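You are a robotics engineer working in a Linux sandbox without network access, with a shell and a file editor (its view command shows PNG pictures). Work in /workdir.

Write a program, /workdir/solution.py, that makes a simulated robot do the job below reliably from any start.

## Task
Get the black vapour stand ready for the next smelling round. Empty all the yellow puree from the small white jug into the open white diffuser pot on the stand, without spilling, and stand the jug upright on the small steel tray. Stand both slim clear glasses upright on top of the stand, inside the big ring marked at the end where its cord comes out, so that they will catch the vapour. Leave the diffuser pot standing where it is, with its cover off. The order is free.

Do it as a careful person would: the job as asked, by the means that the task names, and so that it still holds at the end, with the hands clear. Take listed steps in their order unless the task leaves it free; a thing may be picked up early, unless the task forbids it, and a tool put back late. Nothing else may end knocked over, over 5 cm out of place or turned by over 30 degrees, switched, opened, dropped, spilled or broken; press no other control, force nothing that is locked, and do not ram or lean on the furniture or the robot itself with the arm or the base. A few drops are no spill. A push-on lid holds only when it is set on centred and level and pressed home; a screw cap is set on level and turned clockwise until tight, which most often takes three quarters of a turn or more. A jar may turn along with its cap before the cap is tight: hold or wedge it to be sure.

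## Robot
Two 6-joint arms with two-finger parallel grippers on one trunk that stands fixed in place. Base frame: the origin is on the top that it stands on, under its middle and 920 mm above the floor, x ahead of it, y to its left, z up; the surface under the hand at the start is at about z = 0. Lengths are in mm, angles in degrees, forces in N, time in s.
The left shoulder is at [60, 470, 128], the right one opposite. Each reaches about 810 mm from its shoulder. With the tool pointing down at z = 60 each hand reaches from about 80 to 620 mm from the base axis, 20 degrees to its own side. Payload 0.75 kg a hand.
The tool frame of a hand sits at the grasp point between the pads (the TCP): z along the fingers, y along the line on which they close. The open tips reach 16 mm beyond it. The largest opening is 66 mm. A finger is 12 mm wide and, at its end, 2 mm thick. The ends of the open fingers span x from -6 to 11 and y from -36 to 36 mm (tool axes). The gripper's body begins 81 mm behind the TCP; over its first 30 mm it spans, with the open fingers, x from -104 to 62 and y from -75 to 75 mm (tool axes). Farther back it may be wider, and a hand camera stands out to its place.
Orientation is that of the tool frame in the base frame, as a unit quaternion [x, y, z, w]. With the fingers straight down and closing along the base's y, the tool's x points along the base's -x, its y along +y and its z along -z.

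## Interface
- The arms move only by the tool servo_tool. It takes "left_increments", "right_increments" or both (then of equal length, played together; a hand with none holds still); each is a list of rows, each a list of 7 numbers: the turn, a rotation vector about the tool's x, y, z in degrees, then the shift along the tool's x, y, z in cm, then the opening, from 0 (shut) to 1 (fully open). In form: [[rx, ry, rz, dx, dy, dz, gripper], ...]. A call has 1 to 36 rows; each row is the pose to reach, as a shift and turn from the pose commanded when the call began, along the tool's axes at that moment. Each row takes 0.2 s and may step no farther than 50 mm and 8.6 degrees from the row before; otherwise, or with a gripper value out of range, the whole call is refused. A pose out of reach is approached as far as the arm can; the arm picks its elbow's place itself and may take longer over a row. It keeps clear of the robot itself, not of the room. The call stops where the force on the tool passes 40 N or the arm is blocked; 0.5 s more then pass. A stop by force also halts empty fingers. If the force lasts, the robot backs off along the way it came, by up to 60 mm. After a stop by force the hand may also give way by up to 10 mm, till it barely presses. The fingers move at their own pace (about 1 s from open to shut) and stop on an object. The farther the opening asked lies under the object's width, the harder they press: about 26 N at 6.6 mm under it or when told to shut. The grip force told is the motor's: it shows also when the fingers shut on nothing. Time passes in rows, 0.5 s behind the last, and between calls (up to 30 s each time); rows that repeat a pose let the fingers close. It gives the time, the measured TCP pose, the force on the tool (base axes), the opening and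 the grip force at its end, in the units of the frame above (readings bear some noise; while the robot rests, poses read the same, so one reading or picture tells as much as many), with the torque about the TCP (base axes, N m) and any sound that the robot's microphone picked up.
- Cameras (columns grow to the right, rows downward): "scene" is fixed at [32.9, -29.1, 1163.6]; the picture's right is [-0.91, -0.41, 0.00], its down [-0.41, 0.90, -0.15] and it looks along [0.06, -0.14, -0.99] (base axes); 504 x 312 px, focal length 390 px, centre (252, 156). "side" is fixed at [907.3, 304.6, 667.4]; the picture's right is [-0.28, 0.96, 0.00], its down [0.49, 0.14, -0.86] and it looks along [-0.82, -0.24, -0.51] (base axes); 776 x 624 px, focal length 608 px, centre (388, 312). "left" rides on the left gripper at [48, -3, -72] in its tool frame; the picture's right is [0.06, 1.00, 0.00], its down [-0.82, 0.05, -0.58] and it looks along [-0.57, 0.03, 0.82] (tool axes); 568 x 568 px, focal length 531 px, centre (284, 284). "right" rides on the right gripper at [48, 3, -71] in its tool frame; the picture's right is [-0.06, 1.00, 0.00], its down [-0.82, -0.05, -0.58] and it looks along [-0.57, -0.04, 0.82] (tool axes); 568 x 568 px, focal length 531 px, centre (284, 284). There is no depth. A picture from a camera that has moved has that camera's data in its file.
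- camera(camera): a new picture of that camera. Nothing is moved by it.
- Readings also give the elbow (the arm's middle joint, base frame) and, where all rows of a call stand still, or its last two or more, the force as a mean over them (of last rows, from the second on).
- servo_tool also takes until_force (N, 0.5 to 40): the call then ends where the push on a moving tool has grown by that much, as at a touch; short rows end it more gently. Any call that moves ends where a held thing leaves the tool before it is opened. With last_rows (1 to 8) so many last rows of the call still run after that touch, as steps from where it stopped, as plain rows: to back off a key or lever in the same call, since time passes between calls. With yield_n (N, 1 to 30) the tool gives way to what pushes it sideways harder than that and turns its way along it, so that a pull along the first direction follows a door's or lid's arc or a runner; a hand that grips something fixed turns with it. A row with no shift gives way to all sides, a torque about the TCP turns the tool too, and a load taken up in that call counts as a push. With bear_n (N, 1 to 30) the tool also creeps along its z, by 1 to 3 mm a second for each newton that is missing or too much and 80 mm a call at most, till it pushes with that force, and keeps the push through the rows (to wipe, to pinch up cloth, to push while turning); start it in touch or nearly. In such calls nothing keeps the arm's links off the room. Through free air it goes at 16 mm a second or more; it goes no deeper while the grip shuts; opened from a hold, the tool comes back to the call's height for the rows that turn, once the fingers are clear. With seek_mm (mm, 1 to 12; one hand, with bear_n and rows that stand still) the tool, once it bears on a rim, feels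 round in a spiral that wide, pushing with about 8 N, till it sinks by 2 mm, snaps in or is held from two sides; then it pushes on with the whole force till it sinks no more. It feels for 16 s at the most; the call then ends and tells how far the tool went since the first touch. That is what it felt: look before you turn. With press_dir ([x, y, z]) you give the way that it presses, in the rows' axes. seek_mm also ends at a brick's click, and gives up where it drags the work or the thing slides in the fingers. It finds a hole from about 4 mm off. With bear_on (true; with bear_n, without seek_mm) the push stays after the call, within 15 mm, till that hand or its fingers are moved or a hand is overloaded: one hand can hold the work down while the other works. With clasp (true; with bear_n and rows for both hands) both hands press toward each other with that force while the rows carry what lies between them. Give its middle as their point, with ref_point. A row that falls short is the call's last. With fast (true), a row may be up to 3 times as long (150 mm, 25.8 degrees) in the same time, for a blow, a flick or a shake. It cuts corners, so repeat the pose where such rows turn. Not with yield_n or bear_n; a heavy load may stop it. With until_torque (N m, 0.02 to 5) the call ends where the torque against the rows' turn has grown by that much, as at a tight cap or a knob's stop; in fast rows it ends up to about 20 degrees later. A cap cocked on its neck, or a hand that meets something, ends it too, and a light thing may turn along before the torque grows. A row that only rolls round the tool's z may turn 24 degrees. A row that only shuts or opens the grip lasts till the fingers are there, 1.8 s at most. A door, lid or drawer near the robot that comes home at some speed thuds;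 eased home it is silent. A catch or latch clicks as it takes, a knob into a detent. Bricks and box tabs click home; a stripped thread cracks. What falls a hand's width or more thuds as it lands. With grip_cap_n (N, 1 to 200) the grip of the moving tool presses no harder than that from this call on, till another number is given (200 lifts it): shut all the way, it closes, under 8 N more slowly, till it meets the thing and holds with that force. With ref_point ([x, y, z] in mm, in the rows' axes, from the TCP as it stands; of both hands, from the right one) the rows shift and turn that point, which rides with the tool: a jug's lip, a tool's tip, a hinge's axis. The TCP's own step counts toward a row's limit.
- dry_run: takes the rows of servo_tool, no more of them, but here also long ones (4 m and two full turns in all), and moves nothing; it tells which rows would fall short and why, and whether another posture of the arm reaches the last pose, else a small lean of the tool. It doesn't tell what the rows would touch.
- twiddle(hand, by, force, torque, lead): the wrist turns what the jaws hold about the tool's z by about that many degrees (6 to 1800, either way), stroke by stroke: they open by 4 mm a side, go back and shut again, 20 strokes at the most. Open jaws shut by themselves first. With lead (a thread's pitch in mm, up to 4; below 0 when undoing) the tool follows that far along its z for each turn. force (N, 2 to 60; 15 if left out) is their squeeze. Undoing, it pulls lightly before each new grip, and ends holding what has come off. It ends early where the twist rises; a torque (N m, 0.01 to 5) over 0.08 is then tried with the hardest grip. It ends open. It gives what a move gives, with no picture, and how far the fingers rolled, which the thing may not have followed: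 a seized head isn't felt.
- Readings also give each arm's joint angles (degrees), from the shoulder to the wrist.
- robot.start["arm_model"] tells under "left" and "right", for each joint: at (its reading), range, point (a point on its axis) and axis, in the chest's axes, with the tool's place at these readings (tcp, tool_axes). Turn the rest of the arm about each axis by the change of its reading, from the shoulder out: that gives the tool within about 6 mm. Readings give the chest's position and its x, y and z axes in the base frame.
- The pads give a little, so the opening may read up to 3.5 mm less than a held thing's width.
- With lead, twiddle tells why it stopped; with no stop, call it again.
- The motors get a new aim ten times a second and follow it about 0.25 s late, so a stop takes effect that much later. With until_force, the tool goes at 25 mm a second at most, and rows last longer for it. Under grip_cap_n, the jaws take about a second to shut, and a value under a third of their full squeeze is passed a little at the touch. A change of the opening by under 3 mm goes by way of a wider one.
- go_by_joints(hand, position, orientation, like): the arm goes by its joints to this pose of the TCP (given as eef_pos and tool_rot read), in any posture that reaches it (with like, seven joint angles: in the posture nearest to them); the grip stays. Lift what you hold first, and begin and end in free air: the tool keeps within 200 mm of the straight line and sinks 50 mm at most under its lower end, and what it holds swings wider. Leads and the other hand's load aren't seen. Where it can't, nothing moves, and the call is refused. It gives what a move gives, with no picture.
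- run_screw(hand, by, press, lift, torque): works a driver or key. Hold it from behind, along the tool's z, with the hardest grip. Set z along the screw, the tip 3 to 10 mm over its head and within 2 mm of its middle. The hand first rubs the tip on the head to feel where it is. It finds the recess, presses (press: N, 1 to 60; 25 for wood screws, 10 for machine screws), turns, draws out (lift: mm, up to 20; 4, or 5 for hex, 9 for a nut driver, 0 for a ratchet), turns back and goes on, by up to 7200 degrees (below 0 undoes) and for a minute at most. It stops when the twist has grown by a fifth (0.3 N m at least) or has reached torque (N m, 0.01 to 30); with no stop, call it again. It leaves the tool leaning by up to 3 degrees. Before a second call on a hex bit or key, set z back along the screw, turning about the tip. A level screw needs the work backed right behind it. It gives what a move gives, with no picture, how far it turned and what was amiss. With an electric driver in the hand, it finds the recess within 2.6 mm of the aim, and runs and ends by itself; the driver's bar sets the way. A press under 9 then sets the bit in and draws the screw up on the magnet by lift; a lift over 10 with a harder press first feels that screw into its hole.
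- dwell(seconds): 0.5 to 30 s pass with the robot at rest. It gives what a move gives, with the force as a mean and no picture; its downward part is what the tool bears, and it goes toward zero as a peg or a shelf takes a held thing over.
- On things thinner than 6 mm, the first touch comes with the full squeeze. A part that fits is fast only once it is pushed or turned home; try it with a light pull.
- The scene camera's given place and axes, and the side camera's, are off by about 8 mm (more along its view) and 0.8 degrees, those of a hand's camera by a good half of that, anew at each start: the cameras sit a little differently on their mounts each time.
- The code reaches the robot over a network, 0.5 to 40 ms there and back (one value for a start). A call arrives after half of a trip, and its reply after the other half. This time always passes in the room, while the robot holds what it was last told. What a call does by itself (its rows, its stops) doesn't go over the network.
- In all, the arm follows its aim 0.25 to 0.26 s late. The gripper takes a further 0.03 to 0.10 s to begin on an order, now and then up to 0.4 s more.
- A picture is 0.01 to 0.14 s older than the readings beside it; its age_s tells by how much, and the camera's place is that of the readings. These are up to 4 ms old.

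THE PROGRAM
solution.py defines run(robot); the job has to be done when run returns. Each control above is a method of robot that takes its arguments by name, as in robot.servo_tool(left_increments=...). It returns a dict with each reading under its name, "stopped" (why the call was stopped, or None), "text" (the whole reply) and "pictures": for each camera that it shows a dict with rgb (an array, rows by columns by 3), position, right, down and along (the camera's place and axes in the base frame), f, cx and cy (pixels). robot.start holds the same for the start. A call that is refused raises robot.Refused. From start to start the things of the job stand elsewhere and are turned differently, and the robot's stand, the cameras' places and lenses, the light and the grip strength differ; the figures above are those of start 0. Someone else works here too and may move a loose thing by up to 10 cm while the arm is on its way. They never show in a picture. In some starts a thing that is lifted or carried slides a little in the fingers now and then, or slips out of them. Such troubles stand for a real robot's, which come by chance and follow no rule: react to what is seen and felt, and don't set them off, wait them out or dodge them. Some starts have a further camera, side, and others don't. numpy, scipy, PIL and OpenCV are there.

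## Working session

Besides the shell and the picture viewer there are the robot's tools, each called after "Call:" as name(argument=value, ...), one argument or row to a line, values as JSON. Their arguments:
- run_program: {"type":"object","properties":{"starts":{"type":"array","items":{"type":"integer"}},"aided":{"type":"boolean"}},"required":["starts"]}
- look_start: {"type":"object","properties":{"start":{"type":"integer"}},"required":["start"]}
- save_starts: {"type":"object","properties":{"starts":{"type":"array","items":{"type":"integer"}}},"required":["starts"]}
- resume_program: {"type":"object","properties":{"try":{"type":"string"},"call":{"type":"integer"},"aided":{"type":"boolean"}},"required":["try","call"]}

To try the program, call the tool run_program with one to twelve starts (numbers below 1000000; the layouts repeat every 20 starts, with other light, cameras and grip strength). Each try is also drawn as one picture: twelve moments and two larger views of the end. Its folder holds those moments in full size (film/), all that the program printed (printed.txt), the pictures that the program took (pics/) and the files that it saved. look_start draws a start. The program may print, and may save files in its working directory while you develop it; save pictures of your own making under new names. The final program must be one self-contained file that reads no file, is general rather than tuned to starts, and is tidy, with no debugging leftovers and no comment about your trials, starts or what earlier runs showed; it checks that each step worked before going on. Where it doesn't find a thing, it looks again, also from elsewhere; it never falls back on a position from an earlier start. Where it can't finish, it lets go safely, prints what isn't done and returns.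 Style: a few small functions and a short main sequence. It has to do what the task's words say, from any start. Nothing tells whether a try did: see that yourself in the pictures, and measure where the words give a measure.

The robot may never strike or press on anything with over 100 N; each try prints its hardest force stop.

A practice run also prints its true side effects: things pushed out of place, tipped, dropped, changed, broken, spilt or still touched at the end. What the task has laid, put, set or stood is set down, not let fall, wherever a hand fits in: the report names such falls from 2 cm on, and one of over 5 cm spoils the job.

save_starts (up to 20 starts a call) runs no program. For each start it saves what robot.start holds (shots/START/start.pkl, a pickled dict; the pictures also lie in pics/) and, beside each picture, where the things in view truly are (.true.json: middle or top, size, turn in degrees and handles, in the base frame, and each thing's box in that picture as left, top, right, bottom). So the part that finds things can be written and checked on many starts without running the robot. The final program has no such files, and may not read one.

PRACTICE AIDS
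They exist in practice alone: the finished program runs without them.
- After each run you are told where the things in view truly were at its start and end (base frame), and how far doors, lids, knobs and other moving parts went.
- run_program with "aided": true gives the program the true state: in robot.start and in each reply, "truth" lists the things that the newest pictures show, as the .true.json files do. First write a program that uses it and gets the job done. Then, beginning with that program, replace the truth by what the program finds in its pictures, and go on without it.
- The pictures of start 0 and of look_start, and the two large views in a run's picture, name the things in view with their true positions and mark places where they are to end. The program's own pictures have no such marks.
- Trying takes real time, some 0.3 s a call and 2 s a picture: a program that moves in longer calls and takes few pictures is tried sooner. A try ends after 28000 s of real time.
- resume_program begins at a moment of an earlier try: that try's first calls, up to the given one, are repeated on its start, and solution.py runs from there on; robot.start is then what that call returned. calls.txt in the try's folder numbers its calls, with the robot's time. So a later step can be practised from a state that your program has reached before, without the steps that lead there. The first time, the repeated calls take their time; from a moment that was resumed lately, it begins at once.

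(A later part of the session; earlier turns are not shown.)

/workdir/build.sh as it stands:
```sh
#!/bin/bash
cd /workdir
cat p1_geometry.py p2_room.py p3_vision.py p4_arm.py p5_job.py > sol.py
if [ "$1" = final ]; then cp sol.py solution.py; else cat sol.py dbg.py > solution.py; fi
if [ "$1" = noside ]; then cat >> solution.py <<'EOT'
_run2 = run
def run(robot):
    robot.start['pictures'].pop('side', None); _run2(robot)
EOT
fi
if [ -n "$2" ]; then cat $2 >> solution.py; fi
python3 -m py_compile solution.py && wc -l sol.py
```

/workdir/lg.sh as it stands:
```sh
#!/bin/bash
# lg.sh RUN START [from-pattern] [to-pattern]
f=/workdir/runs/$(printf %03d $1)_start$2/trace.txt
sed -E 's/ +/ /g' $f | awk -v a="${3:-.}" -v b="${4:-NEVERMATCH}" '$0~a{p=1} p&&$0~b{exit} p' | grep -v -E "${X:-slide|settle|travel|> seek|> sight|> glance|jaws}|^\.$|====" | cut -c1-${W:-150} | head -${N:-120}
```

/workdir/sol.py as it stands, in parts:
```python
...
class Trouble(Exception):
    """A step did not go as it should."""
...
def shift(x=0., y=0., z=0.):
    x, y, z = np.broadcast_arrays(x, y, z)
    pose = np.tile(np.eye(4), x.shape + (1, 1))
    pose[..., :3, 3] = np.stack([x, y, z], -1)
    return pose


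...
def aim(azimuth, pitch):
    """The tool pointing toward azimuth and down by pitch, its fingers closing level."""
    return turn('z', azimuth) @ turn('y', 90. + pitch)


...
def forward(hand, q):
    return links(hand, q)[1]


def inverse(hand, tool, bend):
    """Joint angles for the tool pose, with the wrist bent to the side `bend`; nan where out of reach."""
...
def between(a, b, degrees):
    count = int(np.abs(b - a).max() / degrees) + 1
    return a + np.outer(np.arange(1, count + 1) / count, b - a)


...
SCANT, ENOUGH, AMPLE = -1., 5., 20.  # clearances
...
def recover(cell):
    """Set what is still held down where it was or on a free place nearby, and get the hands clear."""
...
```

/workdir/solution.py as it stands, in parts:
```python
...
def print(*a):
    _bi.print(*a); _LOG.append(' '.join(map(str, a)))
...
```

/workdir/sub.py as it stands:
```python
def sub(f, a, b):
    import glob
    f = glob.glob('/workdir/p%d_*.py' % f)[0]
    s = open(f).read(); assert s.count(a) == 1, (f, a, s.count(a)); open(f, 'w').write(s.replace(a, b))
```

Call:
run_program(
  starts=[418,420,422,424,425,426],
  aided=true,
)

```text
start 418: the program ran to its end; ended at 252 s after 222 calls; force stops 0; side effects: diffuser was pushed out of place; aroma glass was dropped, not set down; aroma glass was let fall 5 cm into its place; picture: runs/058_start418/film.png
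truly, at the start (base frame, mm): milk jug middle [94.0, -136.0, 50.0], turned -144.0 degrees; mist diffuser middle [295.0, 40.0, 114.0], turned 125.0 degrees; catch tray top [260.0, -261.0, 4.0], turned -5.0 degrees; aroma glass middle [141.0, 12.0, 49.0], turned -61.0 degrees; second vapour ring top [296.0, 73.0, 75.0], turned -90.0 degrees; aroma glass middle [37.0, 188.0, 49.0], turned 13.0 degrees; black photo camera middle [275.0, -518.0, 56.0], turned -165.0 degrees; diffuser cover middle [480.0, 380.0, 52.0], turned -90.0 degrees; pencil middle [280.0, 675.0, 4.0], turned -2.0 degrees; grinder catch tray middle [260.0, -261.0, 7.0], turned -5.0 degrees; pear juice test tube middle [592.0, 437.0, 54.0], turned -92.0 degrees; water test tube middle [591.0, 409.0, 54.0], turned -92.0 degrees; water test tube middle [590.0, 382.0, 54.0], turned -92.0 degrees; black vapour stand middle [296.0, 180.0, 43.0], turned -90.0 degrees; black vapour stand cord middle [456.0, -436.0, -48.0]; water test tube middle [607.0, -474.0, 54.0], turned -91.0 degrees
truly, at the end (base frame, mm): milk jug middle [94.0, -136.0, 50.0], turned -144.0 degrees; mist diffuser middle [338.0, 44.0, 114.0], turned 94.0 degrees; catch tray top [260.0, -261.0, 4.0], turned -5.0 degrees; aroma glass middle [337.0, 123.0, 124.0], turned -60.0 degrees; second vapour ring top [296.0, 73.0, 75.0], turned -90.0 degrees; aroma glass middle [241.0, 105.0, 124.0], turned -66.0 degrees; black photo camera middle [275.0, -518.0, 56.0], turned -165.0 degrees; diffuser cover middle [480.0, 380.0, 52.0], turned -90.0 degrees; pencil middle [280.0, 675.0, 4.0], turned -2.0 degrees; grinder catch tray middle [260.0, -261.0, 7.0], turned -5.0 degrees; black vapour stand middle [296.0, 180.0, 43.0], turned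 -90.0 degrees; black vapour stand cord middle [456.0, -436.0, -48.0]; water test tube middle [607.0, -474.0, 54.0], turned -91.0 degrees; water test tube middle [606.0, -501.0, 54.0], turned -91.0 degrees; pear juice test tube middle [607.0, -446.0, 54.0], turned -91.0 degrees; lime syrup test tube middle [629.0, -474.0, 54.0], turned -91.0 degrees
truly, parts that move: second mist switch turns from 0 (shut) to 50 (open) degrees: -0 at the start, -0 to -0 on the way, -0 at the end; first mist switch turns from 0 (shut) to 50 (open) degrees: -0 at the start, -0 to -0 on the way, -0 at the end
stand the first glass in the ring: the first glass is not in the fingers
stand the second glass in the ring: the second glass is not in the fingers
All done.

start 420: the program ran to its end; ended at 316 s after 277 calls; force stops 0; side effects: aroma glass was dropped, not set down; aroma glass was let fall 7 cm into its place; picture: runs/058_start420/film.png
truly, at the start (base frame, mm): milk jug middle [18.0, -255.0, 50.0], turned 13.0 degrees; mist diffuser middle [252.0, -87.0, 114.0], turned -13.0 degrees; catch tray top [252.0, -296.0, 4.0], turned 154.0 degrees; aroma glass middle [76.0, -63.0, 49.0], turned -143.0 degrees; second vapour ring top [296.0, -77.0, 75.0], turned -90.0 degrees; aroma glass middle [66.0, 105.0, 49.0], turned -176.0 degrees; pencil middle [280.0, 525.0, 4.0], turned -2.0 degrees; judge 3 score sheet middle [321.0, 675.0, 3.0]; judge 3 clipboard middle [330.0, 675.0, 7.0], turned -89.0 degrees; diffuser cover middle [480.0, 230.0, 52.0], turned -90.0 degrees; grinder catch tray middle [252.0, -296.0, 7.0], turned 154.0 degrees; black tasting cup middle [585.0, 406.0, 50.0], turned -90.0 degrees; judge 3 clipboard clip middle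 [450.0, 677.0, 8.0], turned to 1.2 degrees (shut 0.0, open 34.0); water test tube middle [590.0, 603.0, 54.0], turned -88.0 degrees; water test tube middle [589.0, 631.0, 54.0], turned -88.0 degrees; lime syrup test tube middle [613.0, 604.0, 54.0], turned -88.0 degrees
truly, at the end (base frame, mm): milk jug middle [18.0, -255.0, 50.0], turned 13.0 degrees; mist diffuser middle [252.0, -87.0, 114.0], turned -13.0 degrees; catch tray top [252.0, -296.0, 4.0], turned 154.0 degrees; aroma glass middle [332.0, -100.0, 124.0], turned -157.0 degrees; second vapour ring top [296.0, -77.0, 75.0], turned -90.0 degrees; aroma glass middle [314.0, -33.0, 124.0], turned -76.0 degrees; pencil middle [280.0, 525.0, 4.0], turned -2.0 degrees; black photo camera middle [275.0, -668.0, 56.0], turned -165.0 degrees; grinder catch tray middle [252.0, -296.0, 7.0], turned 154.0 degrees; judge 3 score sheet middle [321.0, 675.0, 3.0]; judge 3 clipboard middle [330.0, 675.0, 7.0], turned -89.0 degrees; diffuser cover middle [480.0, 230.0, 52.0], turned -90.0 degrees; black tasting cup middle [610.0, -450.0, 50.0], turned -90.0 degrees; black vapour stand cord middle [456.0, -586.0, -48.0]; pear juice test tube middle [607.0, -596.0, 54.0], turned -91.0 degrees; water test tube middle [607.0, -624.0, 54.0], turned -91.0 degrees
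truly, parts that move: judge 3 clipboard clip turns from 0 (shut) to 34 (open) degrees: 1.2 at the start, 1.2 to 1.2 on the way, 1.2 at the end; second mist switch turns from 0 (shut) to 50 (open) degrees: -0 at the start, -0 to -0 on the way, -0 at the end; first mist switch turns from 0 (shut) to 50 (open) degrees: -0 at the start, -0 to -0 on the way, -0 at the end
stand the second glass in the ring: the second glass is not in the fingers
All done.

start 422: the program ran to its end; ended at 250 s after 216 calls; force stops 0; side effects: none; picture: runs/058_start422/film.png
truly, at the start (base frame, mm): milk jug middle [49.0, -176.0, 50.0], turned -89.0 degrees; mist diffuser middle [305.0, 78.0, 114.0], turned 165.0 degrees; catch tray top [253.0, -124.0, 4.0], turned -170.0 degrees; aroma glass middle [73.0, 82.0, 49.0], turned 17.0 degrees; second vapour ring top [296.0, 123.0, 75.0], turned -90.0 degrees; aroma glass middle [8.0, 261.0, 49.0], turned -163.0 degrees; black photo camera middle [275.0, -468.0, 56.0], turned -165.0 degrees; diffuser cover middle [480.0, 430.0, 52.0], turned -90.0 degrees; black vapour stand middle [296.0, 230.0, 43.0], turned -90.0 degrees; water test tube middle [591.0, 459.0, 54.0], turned -92.0 degrees; water test tube middle [590.0, 432.0, 54.0], turned -92.0 degrees; pear juice test tube middle [592.0, 487.0, 54.0], turned -92.0 degrees; water test tube middle [606.0, -451.0, 54.0], turned -91.0 degrees; water test tube middle [607.0, -424.0, 54.0], turned -91.0 degrees; pencil middle [280.0, 725.0, 4.0], turned -2.0 degrees; black vapour stand cord middle [456.0, -386.0, -48.0]
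truly, at the end (base frame, mm): milk jug middle [49.0, -176.0, 50.0], turned -89.0 degrees; mist diffuser middle [305.0, 78.0, 114.0], turned 165.0 degrees; catch tray top [253.0, -124.0, 4.0], turned -170.0 degrees; aroma glass middle [330.0, 161.0, 124.0], turned 88.0 degrees; second vapour ring top [296.0, 123.0, 75.0], turned -90.0 degrees; aroma glass middle [256.0, 143.0, 124.0], turned -90.0 degrees; black photo camera middle [275.0, -468.0, 56.0], turned -165.0 degrees; diffuser cover middle [480.0, 430.0, 52.0], turned -90.0 degrees; black vapour stand middle [296.0, 230.0, 43.0], turned -90.0 degrees; water test tube middle [606.0, -451.0, 54.0], turned -91.0 degrees; pencil middle [280.0, 725.0, 4.0], turned -2.0 degrees; water test tube middle [607.0, -424.0, 54.0], turned -91.0 degrees; black vapour stand cord middle [456.0, -386.0, -48.0]; pear juice test tube middle [607.0, -396.0, 54.0], turned -91.0 degrees; test tube rack middle [602.0, 458.0, 39.0], turned -92.0 degrees; lime syrup test tube middle [629.0, -452.0, 54.0], turned -91.0 degrees
truly, parts that move: first mist switch turns from 0 (shut) to 50 (open) degrees: -0 at the start, -0 to -0 on the way, -0 at the end; second mist switch turns from 0 (shut) to 50 (open) degrees: -0 at the start, -0 to -0 on the way, -0 at the end
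stand the first glass in the ring: the first glass is not in the fingers
stand the second glass in the ring: the second glass is not in the fingers
All done.

start 424: the program ran to its end; ended at 558 s after 454 calls; force stops 0; side effects: none; picture: runs/058_start424/film.png
truly, at the start (base frame, mm): milk jug middle [56.0, -119.0, 50.0], turned 161.0 degrees; mist diffuser middle [356.0, 13.0, 114.0], turned -64.0 degrees; catch tray top [256.0, -149.0, 4.0], turned 68.0 degrees; aroma glass middle [88.0, 17.0, 49.0], turned 2.0 degrees; second vapour ring top [296.0, 73.0, 75.0], turned -90.0 degrees; aroma glass middle [89.0, 96.0, 49.0], turned -54.0 degrees; black photo camera middle [275.0, -518.0, 56.0], turned -165.0 degrees; diffuser cover middle [480.0, 380.0, 52.0], turned -90.0 degrees; pencil middle [280.0, 675.0, 4.0], turned -2.0 degrees; pear juice test tube middle [592.0, 437.0, 54.0], turned -92.0 degrees; water test tube middle [591.0, 409.0, 54.0], turned -92.0 degrees; water test tube middle [590.0, 382.0, 54.0], turned -92.0 degrees; black vapour stand cord middle [456.0, -436.0, -48.0]; black vapour stand middle [296.0, 180.0, 43.0], turned -90.0 degrees; water test tube middle [607.0, -474.0, 54.0], turned -91.0 degrees; black tasting cup middle [585.0, 556.0, 50.0], turned -90.0 degrees
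truly, at the end (base frame, mm): milk jug middle [56.0, -119.0, 50.0], turned 161.0 degrees; mist diffuser middle [356.0, 13.0, 114.0], turned -64.0 degrees; catch tray top [256.0, -149.0, 4.0], turned 68.0 degrees; aroma glass middle [247.0, 70.0, 124.0], turned 6.0 degrees; second vapour ring top [296.0, 73.0, 75.0], turned -90.0 degrees; aroma glass middle [323.0, 114.0, 124.0], turned -48.0 degrees; black photo camera middle [275.0, -518.0, 56.0], turned -165.0 degrees; diffuser cover middle [480.0, 380.0, 52.0], turned -90.0 degrees; pencil middle [280.0, 675.0, 4.0], turned -2.0 degrees; pear juice test tube middle [592.0, 437.0, 54.0], turned -92.0 degrees; water test tube middle [591.0, 409.0, 54.0], turned -92.0 degrees; black vapour stand cord middle [456.0, -436.0, -48.0]; black vapour stand middle [296.0, 180.0, 43.0], turned -90.0 degrees; water test tube middle [607.0, -474.0, 54.0], turned -91.0 degrees; water test tube middle [590.0, 382.0, 54.0], turned -92.0 degrees; water test tube middle [606.0, -501.0, 54.0], turned -91.0 degrees
truly, parts that move: second mist switch turns from 0 (shut) to 50 (open) degrees: -0 at the start, -0 to -0 on the way, -0 at the end; first mist switch turns from 0 (shut) to 50 (open) degrees: -0 at the start, -0 to -0 on the way, -0 at the end
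stand the first glass in the ring: the first glass is not in the fingers
stand the first glass in the ring: no hand can take the first glass
stand the first glass in the ring: no hand can take the first glass
stand the first glass in the ring: the left hand has met something
stand the first glass in the ring: no hand can take the first glass
stand the second glass in the ring: the second glass is not in the fingers
stand the second glass in the ring: no hand can take the second glass
All done.

start 425: the program ran to its end; ended at 2769 s after 2463 calls; force stops 0; side effects: aroma glass was dropped, not set down; aroma glass was let fall 21 cm into its place; picture: runs/058_start425/film.png
truly, at the start (base frame, mm): milk jug middle [95.0, -235.0, 50.0], turned 134.0 degrees; mist diffuser middle [302.0, 153.0, 114.0], turned 146.0 degrees; catch tray top [261.0, -219.0, 4.0], turned 177.0 degrees; aroma glass middle [103.0, 28.0, 49.0], turned -72.0 degrees; second vapour ring top [296.0, 73.0, 75.0], turned -90.0 degrees; aroma glass middle [31.0, 112.0, 49.0], turned 115.0 degrees; black photo camera middle [275.0, -518.0, 56.0], turned -165.0 degrees; diffuser cover middle [480.0, 380.0, 52.0], turned -90.0 degrees; first mist switch middle [187.0, 280.0, 30.0], turned to -0.0 degrees (shut 0.0, open 50.0); pencil middle [280.0, 675.0, 4.0], turned -2.0 degrees; pear juice test tube middle [592.0, 437.0, 54.0], turned -92.0 degrees; water test tube middle [591.0, 409.0, 54.0], turned -92.0 degrees; black vapour stand middle [296.0, 180.0, 43.0], turned -90.0 degrees; water test tube middle [590.0, 382.0, 54.0], turned -92.0 degrees; black vapour stand cord middle [456.0, -436.0, -48.0]; water test tube middle [607.0, -474.0, 54.0],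 turned -91.0 degrees
truly, at the end (base frame, mm): milk jug middle [95.0, -235.0, 50.0], turned 134.0 degrees; mist diffuser middle [302.0, 153.0, 114.0], turned 146.0 degrees; catch tray top [261.0, -219.0, 4.0], turned 177.0 degrees; aroma glass middle [277.0, 23.0, 124.0], turned 109.0 degrees; second vapour ring top [296.0, 73.0, 75.0], turned -90.0 degrees; aroma glass middle [149.0, 138.0, 49.0], turned 61.0 degrees; black photo camera middle [275.0, -518.0, 56.0], turned -165.0 degrees; diffuser cover middle [480.0, 380.0, 52.0], turned -90.0 degrees; first mist switch middle [187.0, 280.0, 30.0], turned to -0.0 degrees (shut 0.0, open 50.0); pencil middle [280.0, 675.0, 4.0], turned -2.0 degrees; pear juice test tube middle [592.0, 437.0, 54.0], turned -92.0 degrees; water test tube middle [591.0, 409.0, 54.0], turned -92.0 degrees; water test tube middle [590.0, 382.0, 54.0], turned -92.0 degrees; black tasting cup middle [585.0, 556.0, 50.0], turned -90.0 degrees; black vapour stand cord middle [456.0, -436.0, -48.0]; water test tube middle [607.0, -474.0, 54.0], turned -91.0 degrees
truly, parts that move: first mist switch turns from 0 (shut) to 50 (open) degrees: -0 at the start, -0 to -0 on the way, -0 at the end; second mist switch turns from 0 (shut) to 50 (open) degrees: -0 at the start, -0 to -0 on the way, -0 at the end
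stand the first glass in the ring: the first glass is not in the fingers
stand the second glass in the ring: the second glass is not in the fingers
stand the second glass in the ring: the second glass was not seen
stand the second glass in the ring: the second glass was not seen
stand the second glass in the ring: the second glass was not seen
stand the second glass in the ring: the second glass was not seen
stand the second glass in the ring: the second glass was not seen
stand the second glass in the ring: the second glass was not seen
stand the second glass in the ring: the second glass was not seen
stand the second glass in the ring: the second glass was not seen
stand the second glass in the ring: the second glass was not seen
stand the second glass in the ring: the second glass was not seen
stand the second glass in the ring: the second glass was not seen
Not done: stand the second glass in the ring

start 426: the program ran to its end; ended at 548 s after 493 calls; force stops 0; side effects: none; picture: runs/058_start426/film.png
truly, at the start (base frame, mm): milk jug middle [135.0, -265.0, 50.0], turned -97.0 degrees; mist diffuser middle [295.0, -41.0, 114.0], turned 112.0 degrees; catch tray top [260.0, -260.0, 4.0], turned -90.0 degrees; aroma glass middle [149.0, -74.0, 49.0], turned 101.0 degrees; second vapour ring top [296.0, -27.0, 75.0], turned -90.0 degrees; aroma glass middle [133.0, 128.0, 49.0], turned -111.0 degrees; pencil middle [280.0, 575.0, 4.0], turned -2.0 degrees; diffuser cover middle [480.0, 280.0, 52.0], turned -90.0 degrees; black tasting cup middle [585.0, 456.0, 50.0], turned -90.0 degrees; grinder catch tray middle [260.0, -260.0, 7.0], turned -90.0 degrees; judge 3 score sheet middle [321.0, 725.0, 3.0]; judge 3 clipboard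 middle [330.0, 725.0, 7.0], turned -89.0 degrees; pear juice test tube middle [592.0, 337.0, 54.0], turned -92.0 degrees; water test tube middle [591.0, 309.0, 54.0], turned -92.0 degrees; cherry juice test tube middle [615.0, 336.0, 54.0], turned -92.0 degrees; water test tube middle [590.0, 653.0, 54.0], turned -88.0 degrees
truly, at the end (base frame, mm): milk jug middle [135.0, -265.0, 50.0], turned -97.0 degrees; mist diffuser middle [295.0, -41.0, 114.0], turned 112.0 degrees; catch tray top [260.0, -260.0, 4.0], turned -90.0 degrees; aroma glass middle [367.0, -40.0, 124.0], turned -19.0 degrees; second vapour ring top [296.0, -27.0, 75.0], turned -90.0 degrees; aroma glass middle [243.0, 3.0, 124.0], turned -20.0 degrees; black photo camera middle [275.0, -618.0, 56.0], turned -165.0 degrees; pencil middle [280.0, 575.0, 4.0], turned -2.0 degrees; diffuser cover middle [480.0, 280.0, 52.0], turned -90.0 degrees; grinder catch tray middle [260.0, -260.0, 7.0], turned -90.0 degrees; judge 3 score sheet middle [321.0, 725.0, 3.0]; pear juice test tube middle [592.0, 337.0, 54.0], turned -92.0 degrees; black vapour stand cord middle [456.0, -536.0, -48.0]; judge 3 clipboard middle [330.0, 725.0, 7.0], turned -89.0 degrees; pear juice test tube middle [607.0, -546.0, 54.0], turned -91.0 degrees; water test tube middle [591.0, 309.0, 54.0], turned -92.0 degrees
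truly, parts that move: second mist switch turns from 0 (shut) to 50 (open) degrees: -0 at the start, -0 to -0 on the way, -0 at the end; first mist switch turns from 0 (shut) to 50 (open) degrees: -0 at the start, -0 to -0 on the way, -0 at the end; judge 3 clipboard clip turns from 0 (shut) to 34 (open) degrees: 1.2 at the start, 1.2 to 1.2 on the way, 1.2 at the end
find the things: the pictures of the pot and the jug do not agree
stand the first glass in the ring: the first glass is not in the fingers
stand the second glass in the ring: the second glass is not in the fingers
All done.
```

```bash
cd /workdir; W=200 N=30 X='slide|settle|travel|> sight|glance|jaws|\] pot|lying glass arr' ./lg.sh 58 425 'DROP second'; grep END runs/058_start425/trace.txt | cut -c1-330; echo; grep -c '\] glass arr' runs/058_start425/trace.txt; grep -E '\] glass arr.*\[\[0\.[4-9]' runs/058_start425/trace.txt | sed -E 's/ +/ /g' | cut -c1-110 | sed -n '3,14p'; echo; W=170 N=50 X='settle|> seek|> sight|jaws|search|refine' ./lg.sh 58 418 'DROP second' 'set_down'
```

```text
 192 408 #169 DROP second glass (127.6 119.9 209.0 y-119 t10.8) tilt 13.07756610404888
 194 411 #170 TEXT heard: thud
 197 416 #172 ! put the second glass is not in the fingers
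 197 416 #172 ! move_glass the second glass is not in the fingers
stand the second glass in the ring: the second glass is not in the fingers
 197 416 #172 > let_go left
 200 420 #174 > find second glass
 200 420 #174 > seek second glass [glass lying glass] arr54137
 201 423 #176 TRUTH aroma glass (149.0, 138.0, 49.0) 61.0 36
 201 423 #176 search [left@39] glass arr2471 -> [[0.28 (135.7 138.6 0.0 y0 t0.0)] [0.24 (153.4 128.8 0.0 y0 t0.0)] [0.24 (130.1 129.6 0.0 y0 t0.0)]]
 203 427 #178 search [left@40] glass arr857 -> [[0.14 (-9.6 69.3 0.0 y0 t0.0)] [0.12 (1.7 89.2 0.0 y0 t0.0)] [0.12 (31.4 70.1 0.0 y0 t0.0)]]
 205 431 #180 search [left@41] glass arr3969 -> [[0.28 (208.2 -148.5 0.0 y0 t0.0)] [0.25 (278.7 -77.9 0.0 y0 t0.0)] [0.21 (225.7 87.0 75.0 y0 t0.0)]]
 207 437 #182 search [left@42] glass arr317 -> [[0.25 (263.3 -9.4 75.0 y0 t0.0)] [0.23 (251.7 -0.4 75.0 y0 t0.0)] [0.21 (272.7 -23.7 75.0 y0 t0.0)]]
 212 446 #187 search [left@43] glass arr1737 -> [[0.29 (193.2 144.3 75.0 y0 t0.0)] [0.28 (115.1 106.1 0.0 y0 t0.0)] [0.28 (153.9 139.8 0.0 y0 t0.0)]]
 216 451 #190 search [left@44] glass arr317 -> [[0.38 (173.0 146.2 0.0 y0 t0.0)] [0.34 (161.7 142.2 0.0 y0 t0.0)] [0.29 (190.3 150.6 0.0 y0 t0.0)]]
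 218 456 #193 search [left@45] glass arr575 -> [[0.35 (187.5 108.2 75.0 y0 t0.0)] [0.22 (219.3 106.8 75.0 y0 t0.0)] [0.21 (192.2 123.4 75.0 y0 t0.0)]]
 221 462 #196 search [left@46] glass arr317 -> [[0.36 (226.8 114.9 75.0 y0 t0.0)] [0.26 (210.0 124.3 75.0 y0 t0.0)] [0.24 (192.4 126.6 75.0 y0 t0.0)]]
 223 465 #198 search [left@47] glass arr911 -> [[0.11 (39.9 71.6 0.0 y0 t0.0)] [0.09 (31.8 86.1 0.0 y0 t0.0)] [0.08 (64.8 154.7 0.0 y0 t0.0)]]
 225 469 #200 search [left@48] glass arr693 -> [[0.10 (60.7 18.1 0.0 y0 t0.0)] [0.07 (40.5 53.4 0.0 y0 t0.0)] [0.07 (3.5 137.3 0.0 y0 t0.0)]]
 227 472 #202 search [left@49] glass arr1284 -> [[0.30 (293.4 87.3 75.0 y0 t0.0)] [0.28 (314.2 90.8 75.0 y0 t0.0)] [0.28 (251.3 175.5 75.0 y0 t0.0)]]
 229 477 #204 search [left@50] glass arr374 -> [[0.08 (144.9 -2.0 0.0 y0 t0.0)] [0.06 (78.3 -20.8 0.0 y0 t0.0)] [0.06 (135.6 -37.2 0.0 y0 t0.0)]]
 230 480 #206 search [left@51] glass arr3310 -> [[0.30 (199.8 303.1 75.0 y0 t0.0)] [0.23 (211.9 285.1 75.0 y0 t0.0)] [0.21 (226.9 306.1 75.0 y0 t0.0)]]
 234 486 #209 search [left@52] glass arr317 -> [[0.40 (225.8 259.8 75.0 y0 t0.0)] [0.34 (215.2 253.8 75.0 y0 t0.0)] [0.29 (214.4 269.0 75.0 y0 t0.0)]]
 237 491 #212 search [left@53] glass arr477 -> [[0.09 (19.3 294.1 0.0 y0 t0.0)] [0.09 (37.0 294.2 0.0 y0 t0.0)] [0.07 (92.7 290.2 0.0 y0 t0.0)]]
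 244 507 #218 search [right@54] glass arr2281 -> [[0.20 (208.9 72.2 75.0 y0 t0.0)] [0.19 (185.9 103.3 75.0 y0 t0.0)] [0.19 (200.0 76.7 75.0 y0 t0.0)]]
 247 513 #220 search [right@55] glass arr768 -> [[0.14 (56.8 51.9 0.0 y0 t0.0)] [0.13 (39.0 55.4 0.0 y0 t0.0)] [0.09 (66.2 45.4 0.0 y0 t0.0)]]
 256 531 #229 search [left@56] glass arr3599 -> [[0.22 (203.4 136.1 75.0 y0 t0.0)] [0.22 (244.6 182.9 75.0 y0 t0.0)] [0.20 (218.7 157.8 75.0 y0 t0.0)]]
 259 536 #231 search [left@57] glass arr2894 -> [[0.25 (243.4 208.8 75.0 y0 t0.0)] [0.22 (232.2 227.1 75.0 y0 t0.0)] [0.20 (256.4 219.3 75.0 y0 t0.0)]]
 261 542 #233 search [left@58] glass arr482 -> [[0.15 (101.0 -7.0 0.0 y0 t0.0)] [0.09 (69.5 2.8 0.0 y0 t0.0)] [0.07 (74.7 17.8 0.0 y0 t0.0)]]
 263 546 #235 search [left@59] glass arr412 -> [[0.28 (274.2 88.5 75.0 y0 t0.0)] [0.21 (268.1 95.5 75.0 y0 t0.0)] [0.20 (254.6 113.0 75.0 y0 t0.0)]]
 2769 5494 #2463  END robot=(0.0 0.0 0.0 y0 t0.0) pot=(300.9 150.7 75.0 y-1 t0.0) stand=(293.5 178.4 0.0 y-91 t0.0) tray=(256.3 -218.7 0.0 y-3 t0.0) jug=(106.9 -246.9 0.0 y-47 t0.0) first glass=(275.8 19.3 75.0 y0 t0.0)

560
 86 214 #75 search [left@20] glass arr2241 -> [[0.80 (102.0 25.4 0.0 y0 t0.0)] [0.36 (96.4 30.6 0.0 y0 t0.0)] 
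 174 367 #152 search [left@33] glass arr5829 -> [[0.73 (276.2 19.1 75.0 y0 t0.0)] [0.30 (277.7 12.1 75.0 y0 t0
 176 371 #154 search [left@34] glass arr2755 -> [[0.76 (29.5 110.0 0.0 y0 t0.0)] [0.32 (38.5 95.6 0.0 y0 t0.0)
 234 486 #209 search [left@52] glass arr317 -> [[0.40 (225.8 259.8 75.0 y0 t0.0)] [0.34 (215.2 253.8 75.0 y0 t
 404 886 #361 search [left@90] glass arr317 -> [[0.41 (163.9 142.4 0.0 y0 t0.0)] [0.39 (173.9 147.3 0.0 y0 t0.
 453 1005 #402 search [right@100] glass arr317 -> [[0.44 (301.3 1.6 75.0 y0 t0.0)] [0.34 (285.7 -17.0 75.0 y0 
 1121 2549 #998 search [left@244] glass arr317 -> [[0.40 (157.3 139.2 0.0 y0 t0.0)] [0.37 (148.5 135.4 0.0 y0 
 1133 2578 #1009 search [right@246] glass arr317 -> [[0.45 (301.3 1.5 75.0 y0 t0.0)] [0.35 (285.4 -18.5 75.0 y
 1296 2955 #1157 search [left@284] glass arr4612 -> [[0.65 (275.8 19.3 75.0 y0 t0.0)] [0.38 (299.2 -51.2 0.0 y
 1458 3280 #1303 search [right@318] glass arr812 -> [[0.41 (256.6 -22.1 75.0 y0 t0.0)] [0.31 (283.3 -21.4 75.0
 1608 3551 #1435 search [left@350] glass arr317 -> [[0.43 (129.3 127.0 0.0 y0 t0.0)] [0.38 (166.5 143.1 0.0 y0
 2063 4280 #1833 search [left@433] glass arr801 -> [[0.41 (220.7 37.9 75.0 y0 t0.0)] [0.32 (184.3 23.4 75.0 y0

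 197 428 #169 DROP second glass (333.5 135.8 143.0 y-132 t16.5) tilt 13.707519439958572
 201 435 #172 ! put the second glass is not in the fingers
 201 435 #172 ! move_glass the second glass is not in the fingers
stand the second glass in the ring: the second glass is not in the fingers
 201 435 #172 > let_go left
 205 439 #174 > find second glass
 206 440 #175 go_along travel left 2 [ 54.1 17.7 48. -14.7 108.3 -116.3] at [359.6 135.3 308.5]
 206 442 #176 TRUTH mist diffuser (338.0, 44.0, 114.0) 94.0 0
 206 442 #176 TRUTH aroma glass (311.0, 107.0, 124.0) -30.0 0
 206 442 #176 > glance pot
 206 444 #178 glance moved
 206 444 #178 > move_glass second glass arr432 arr432
 206 444 #178 > grasp left second glass (315.7 108.8 75.0 y-40 t0.0) (3.0 0.0 72.0 y180 t180.0) [54.6 17.4 66.8 -0. 95.8 14.6]
 211 450 #182 go_along travel left 2 [54.6 17.4 66.8 -0. 95.8 14.6] at [321.2 105.1 209.6]
 213 452 #184 slide to [318. 106.9 227. ] err [ 3. -1.7 -17.6] F [12.4, -16.4, 6.2] w 66.0
 214 453 #185 slide to [318. 106.9 227. ] err [ 0.4 -0.7 -7.1] F [12.0, -15.4, 6.4] w 66.0
 215 454 #186 slide to [318. 106.9 227. ] err [-0.2 0.1 -2.7] F [10.9, -14.4, 5.6] w 66.0
 216 457 #188 slide to [317.6 107.3 182. ] err [-1. 1.1 -0.1] F [10.5, -16.1, 5.0] w 66.0
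 218 460 #190 slide to [317.4 107.1 147. ] err [-1.2 2.1 5.5] F [6.7, -10.9, 4.5] w 66.0
 219 461 #191 slide to [317.4 107.1 147. ] err [-1.4 1.6 5.3] F [-0.8, 2.0, -0.6] w 66.0
 219 462 #192 slide to [317.4 107.1 147. ] err [-1.1 1.3 3.1] F [-6.7, 10.0, -3.4] w 66.0
 220 463 #193 slide to [317.4 107.1 147. ] err [-0.7 0.7 2. ] F [-3.9, 3.9, 1.8] w 66.0
 221 464 #194 slide to [317.4 107.1 147. ] err [-0.6 0.7 -0.9] F [-9.0, 11.9, -3.7] w 66.0
 223 466 #195 > lift left
 224 468 #196 slide to [316.7 107.3 176. ] err [ 0. -0.7 -8.6] F [-6.3, 11.0, -8.3] w 35.0
 226 470 #197 slide to [316.7 107.3 236.1] err [-0. -1.4 -6.7] F [-9.5, 13.5, -9.0] w 35.0
 226 470 #197 > put left arr432 arr432
 228 474 #199 go_along travel left 3 [ 50.9 18.3 63.6 -0.1 97.9 -19. ] at [343.8 122.8 234.4]
 228 475 #200 TRUTH aroma glass (338.0, 122.0, 213.0) -60.0 1
 228 476 #200 feel grip [ 0.7 0.5 72.5] thing (342.8 124.4 161.9 y-70 t1.0)
```

```bash
cd /workdir && sed -E 's/ +/ /g' runs/058_start418/trace.txt | grep -B9 'DROP second' | cut -c1-170; sed -E 's/ +/ /g' runs/058_start418/trace.txt | grep '> grasp' | cut -c1-170; echo; W=170 N=16 X='slide|settle|travel|> seek|> sight|glance|search|refine' ./lg.sh 58 420 'DROP first'
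```

```text
 188 404 #164 slide to [146.3 11.2 72. ] err [0. 0.5 0.4] F [0.5, 1.7, 3.1] w 65.8
 188 404 #164 settle err [-0. 0.5 0.4 0.2 -0. 0.1] bias [-1.1 -1.3 2.3 -0.4 -0.1 0.1]
 190 407 #165 jaws w 35.0 f 29.0
 190 407 #165 > lift left
 191 411 #166 slide to [146. 12.9 99.5] err [ -1. 4.1 -18.9] F [0.0, 4.9, -7.7] w 35.0
 194 416 #167 slide to [146. 12.9 237.4] err [ -1.2 -2.5 -10. ] F [-3.6, 16.5, -10.4] w 35.0
 194 416 #167 > put left arr378 arr378
 195 420 #168 go_along travel left 2 [ 52.1 18.3 63.4 -0.1 98.1 -77.6] at [336.8 112. 218.6]
 197 428 #169 slide to [336.8 112. 218.6] err [-0.6 1.6 -6.7] F [-12.6, 21.0, -10.6] w 33.9
 197 428 #169 DROP second glass (333.5 135.8 143.0 y-132 t16.5) tilt 13.707519439958572
 99 239 #87 > grasp left first glass (43.0 188.7 0.0 y-100 t0.0) (3.0 0.0 72.0 y180 t180.0) [ 93.5 -13.8 110.3 0. 83.5 -6.5]
 129 298 #115 > grasp left first glass (58.1 243.1 20.5 y-108 t92.4) (-7.0 0.0 60.0 y117 t90.0) [ 82.8 -38.6 128.7 1. 87.8 -24.8]
 176 381 #151 > grasp left second glass (148.2 12.9 0.0 y180 t0.0) (3.0 0.0 72.0 y180 t180.0) [ 79.4 21.4 65.9 0. 92.7 -100.6]
 206 444 #178 > grasp left second glass (315.7 108.8 75.0 y-40 t0.0) (3.0 0.0 72.0 y180 t180.0) [54.6 17.4 66.8 -0. 95.8 14.6]

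 100 235 #88 DROP first glass (83.3 -91.7 39.3 y-19 t16.6) tilt 13.277943111160388
 102 238 #89 jaws w 41.2 f 0.0
 105 244 #91 jaws w 31.1 f 32.5
 105 244 #91 > lift right
 108 253 #93 > put right arr828 arr828
 111 261 #97 TRUTH aroma glass (344.0, -88.0, 170.0) -157.0 12
 111 262 #97 feel grip [ 5.9 -0.7 95.1] thing (338.1 -88.4 134.2 y-30 t1.3)
 114 267 #99 TRUTH aroma glass (344.0, -100.0, 178.0) -157.0 12
 114 267 #99 feel grip [ 5.8 -0.4 95.6] thing (336.7 -101.7 141.4 y-30 t2.7)
 114 267 #99 > set_down right (336.5 -103.6 75.0 y-30 t0.0) 16.00
 119 274 #103 > let_go right
 120 276 #104 jaws w 65.7 f 0.0
 122 278 #105 jaws w 65.7 f 0.0
 122 278 #105 > find first glass
 124 281 #108 TRUTH aroma glass (332.0, -100.0, 124.0) -157.0 0
 124 282 #108 > find second glass
```

```bash
cd /workdir && cat > e3.py <<'EOF'
from sub import sub
sub(1, '''    """There is too little room for a step."""
''', '''    """There is too little room for a step."""


class Lost(Trouble):
    """A thing was not seen anywhere."""
''')
sub(5, "raise Trouble(f'the {name} was not seen')", "raise Lost(f'the {name} was not seen')")
sub(5, '''    cell.enough = ENOUGH
    for _ in range(6):
        try:
            recover(cell)
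            if step(cell, *arguments):
                return True
        except Trouble as trouble:
            print(f'{goal}: {trouble}')
            cell.enough = max(cell.enough - 3 * isinstance(trouble, Cramped), SCANT)
    return False
''', '''    troubles = []
    for _ in range(6):
        cell.enough = max(ENOUGH - 3 * troubles.count(Cramped), SCANT)
        try:
            recover(cell)
            if step(cell, *arguments):
                return True
        except Trouble as trouble:
            print(f'{goal}: {trouble}')
            troubles.append(type(trouble))
        if troubles.count(Lost) == 2:
            break
    return False
''')
EOF
python3 e3.py && ./build.sh final && python3 - <<'EOF'
from sol import *
things={'pot':shift(295,40,75)}
grip=shift(z=72)@aim(0,90)@shift(-3)
a=inverse('left',shift(145,10,227)@np.diag([1,1,1,1.])@(forward('left',np.array([79.4,21.4,65.9,0,92.7,-100.6]))*np.array([1,1,1,0])+np.diag([0,0,0,1])),1); b=np.array([52.1,18.3,63.4,-.1,98.1,-77.6])
for q in between(a,b,2)[::1]:
    p=(forward('left',q)@inv(grip))[:3,3]; print(p.round(), 'from pot axis %.0f'%np.hypot(p[0]-295,p[1]-40))
EOF
python3 -m pyflakes solution.py 2>/dev/null; awk 'length>135' solution.py | wc -l; grep -n -i -E "print|open\(|pickle|trial|start [0-9]|debug" solution.py; timeout 200 python3 fake.py "range(1,20,4)" | cut -c1-160
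```

```text
1388 sol.py
[163.  15. 156.] from pot axis 134
[179.  20. 157.] from pot axis 118
[194.  26. 157.] from pot axis 102
[208.  32. 158.] from pot axis 87
[223.  38. 159.] from pot axis 72
[237.  46. 160.] from pot axis 58
[251.  53. 160.] from pot axis 46
[264.  61. 161.] from pot axis 37
[278.  70. 162.] from pot axis 34
[290.  79. 163.] from pot axis 39
[303.  88. 163.] from pot axis 49
[315.  98. 164.] from pot axis 61
[327. 108. 165.] from pot axis 75
[338. 118. 165.] from pot axis 89
2
1374:            print(f'{goal}: {trouble}')
1388:    print('Not done: ' + '; '.join(undone) if undone else 'All done.')
1 | r jug p16 c25 put r373 t0 | l fir p90 c24 put r48 t0 | l sec p75 c55 put r56 t0 calls 88 3s
5 | r jug p22 c33 put r303 t0 | l fir p90 c29 put r48 t0 | l sec p90 c22 put r48 t0 calls 78 3s
9 | r jug p90 c54 | r jug p16 c25 put r289 t0 | r fir p75 c23 put r48 t0 | l sec p90 c23 put r63 t0 calls 91 3s
13 | r jug p90 c30 | r jug p16 c25 put r348 t0 | r fir p90 c30 put r48 t0 | r sec p90 c20 put r48 t0 calls 104 3s
17 | r jug p90 c71 | r jug p16 c25 put r210 t0 | l fir p90 c23 put r48 t0 | l sec p90 c22 put r63 t0 calls 90 3s
```

```bash
cd /workdir && cp solution.py old/solution_v16_final.py && for i in p1_geometry p2_room p3_vision p4_arm p5_job; do cp $i.py old/${i}_v16.py; done; cmp sol.py solution.py; cat endv.py
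```

```text
import sys,glob,cv2,numpy as np,os
rows=[]
for d in sorted(glob.glob('/workdir/runs/%03d_*'%int(sys.argv[1]))):
    fs=sorted([f for f in glob.glob(d+'/pics/*.png') if 'left' in f or 'right' in f],key=lambda f:int(os.path.basename(f).split('_')[0]))[-3:]
    ims=[cv2.resize((255*(cv2.imread(f)/255.)**.7).astype(np.uint8),(330,330),interpolation=cv2.INTER_AREA) for f in fs]
    cv2.putText(ims[0],d.split('_')[-1],(4,18),0,.6,(0,255,255),2); rows.append(np.vstack(ims))
cv2.imwrite('/workdir/v/end.png',np.hstack(rows))
```

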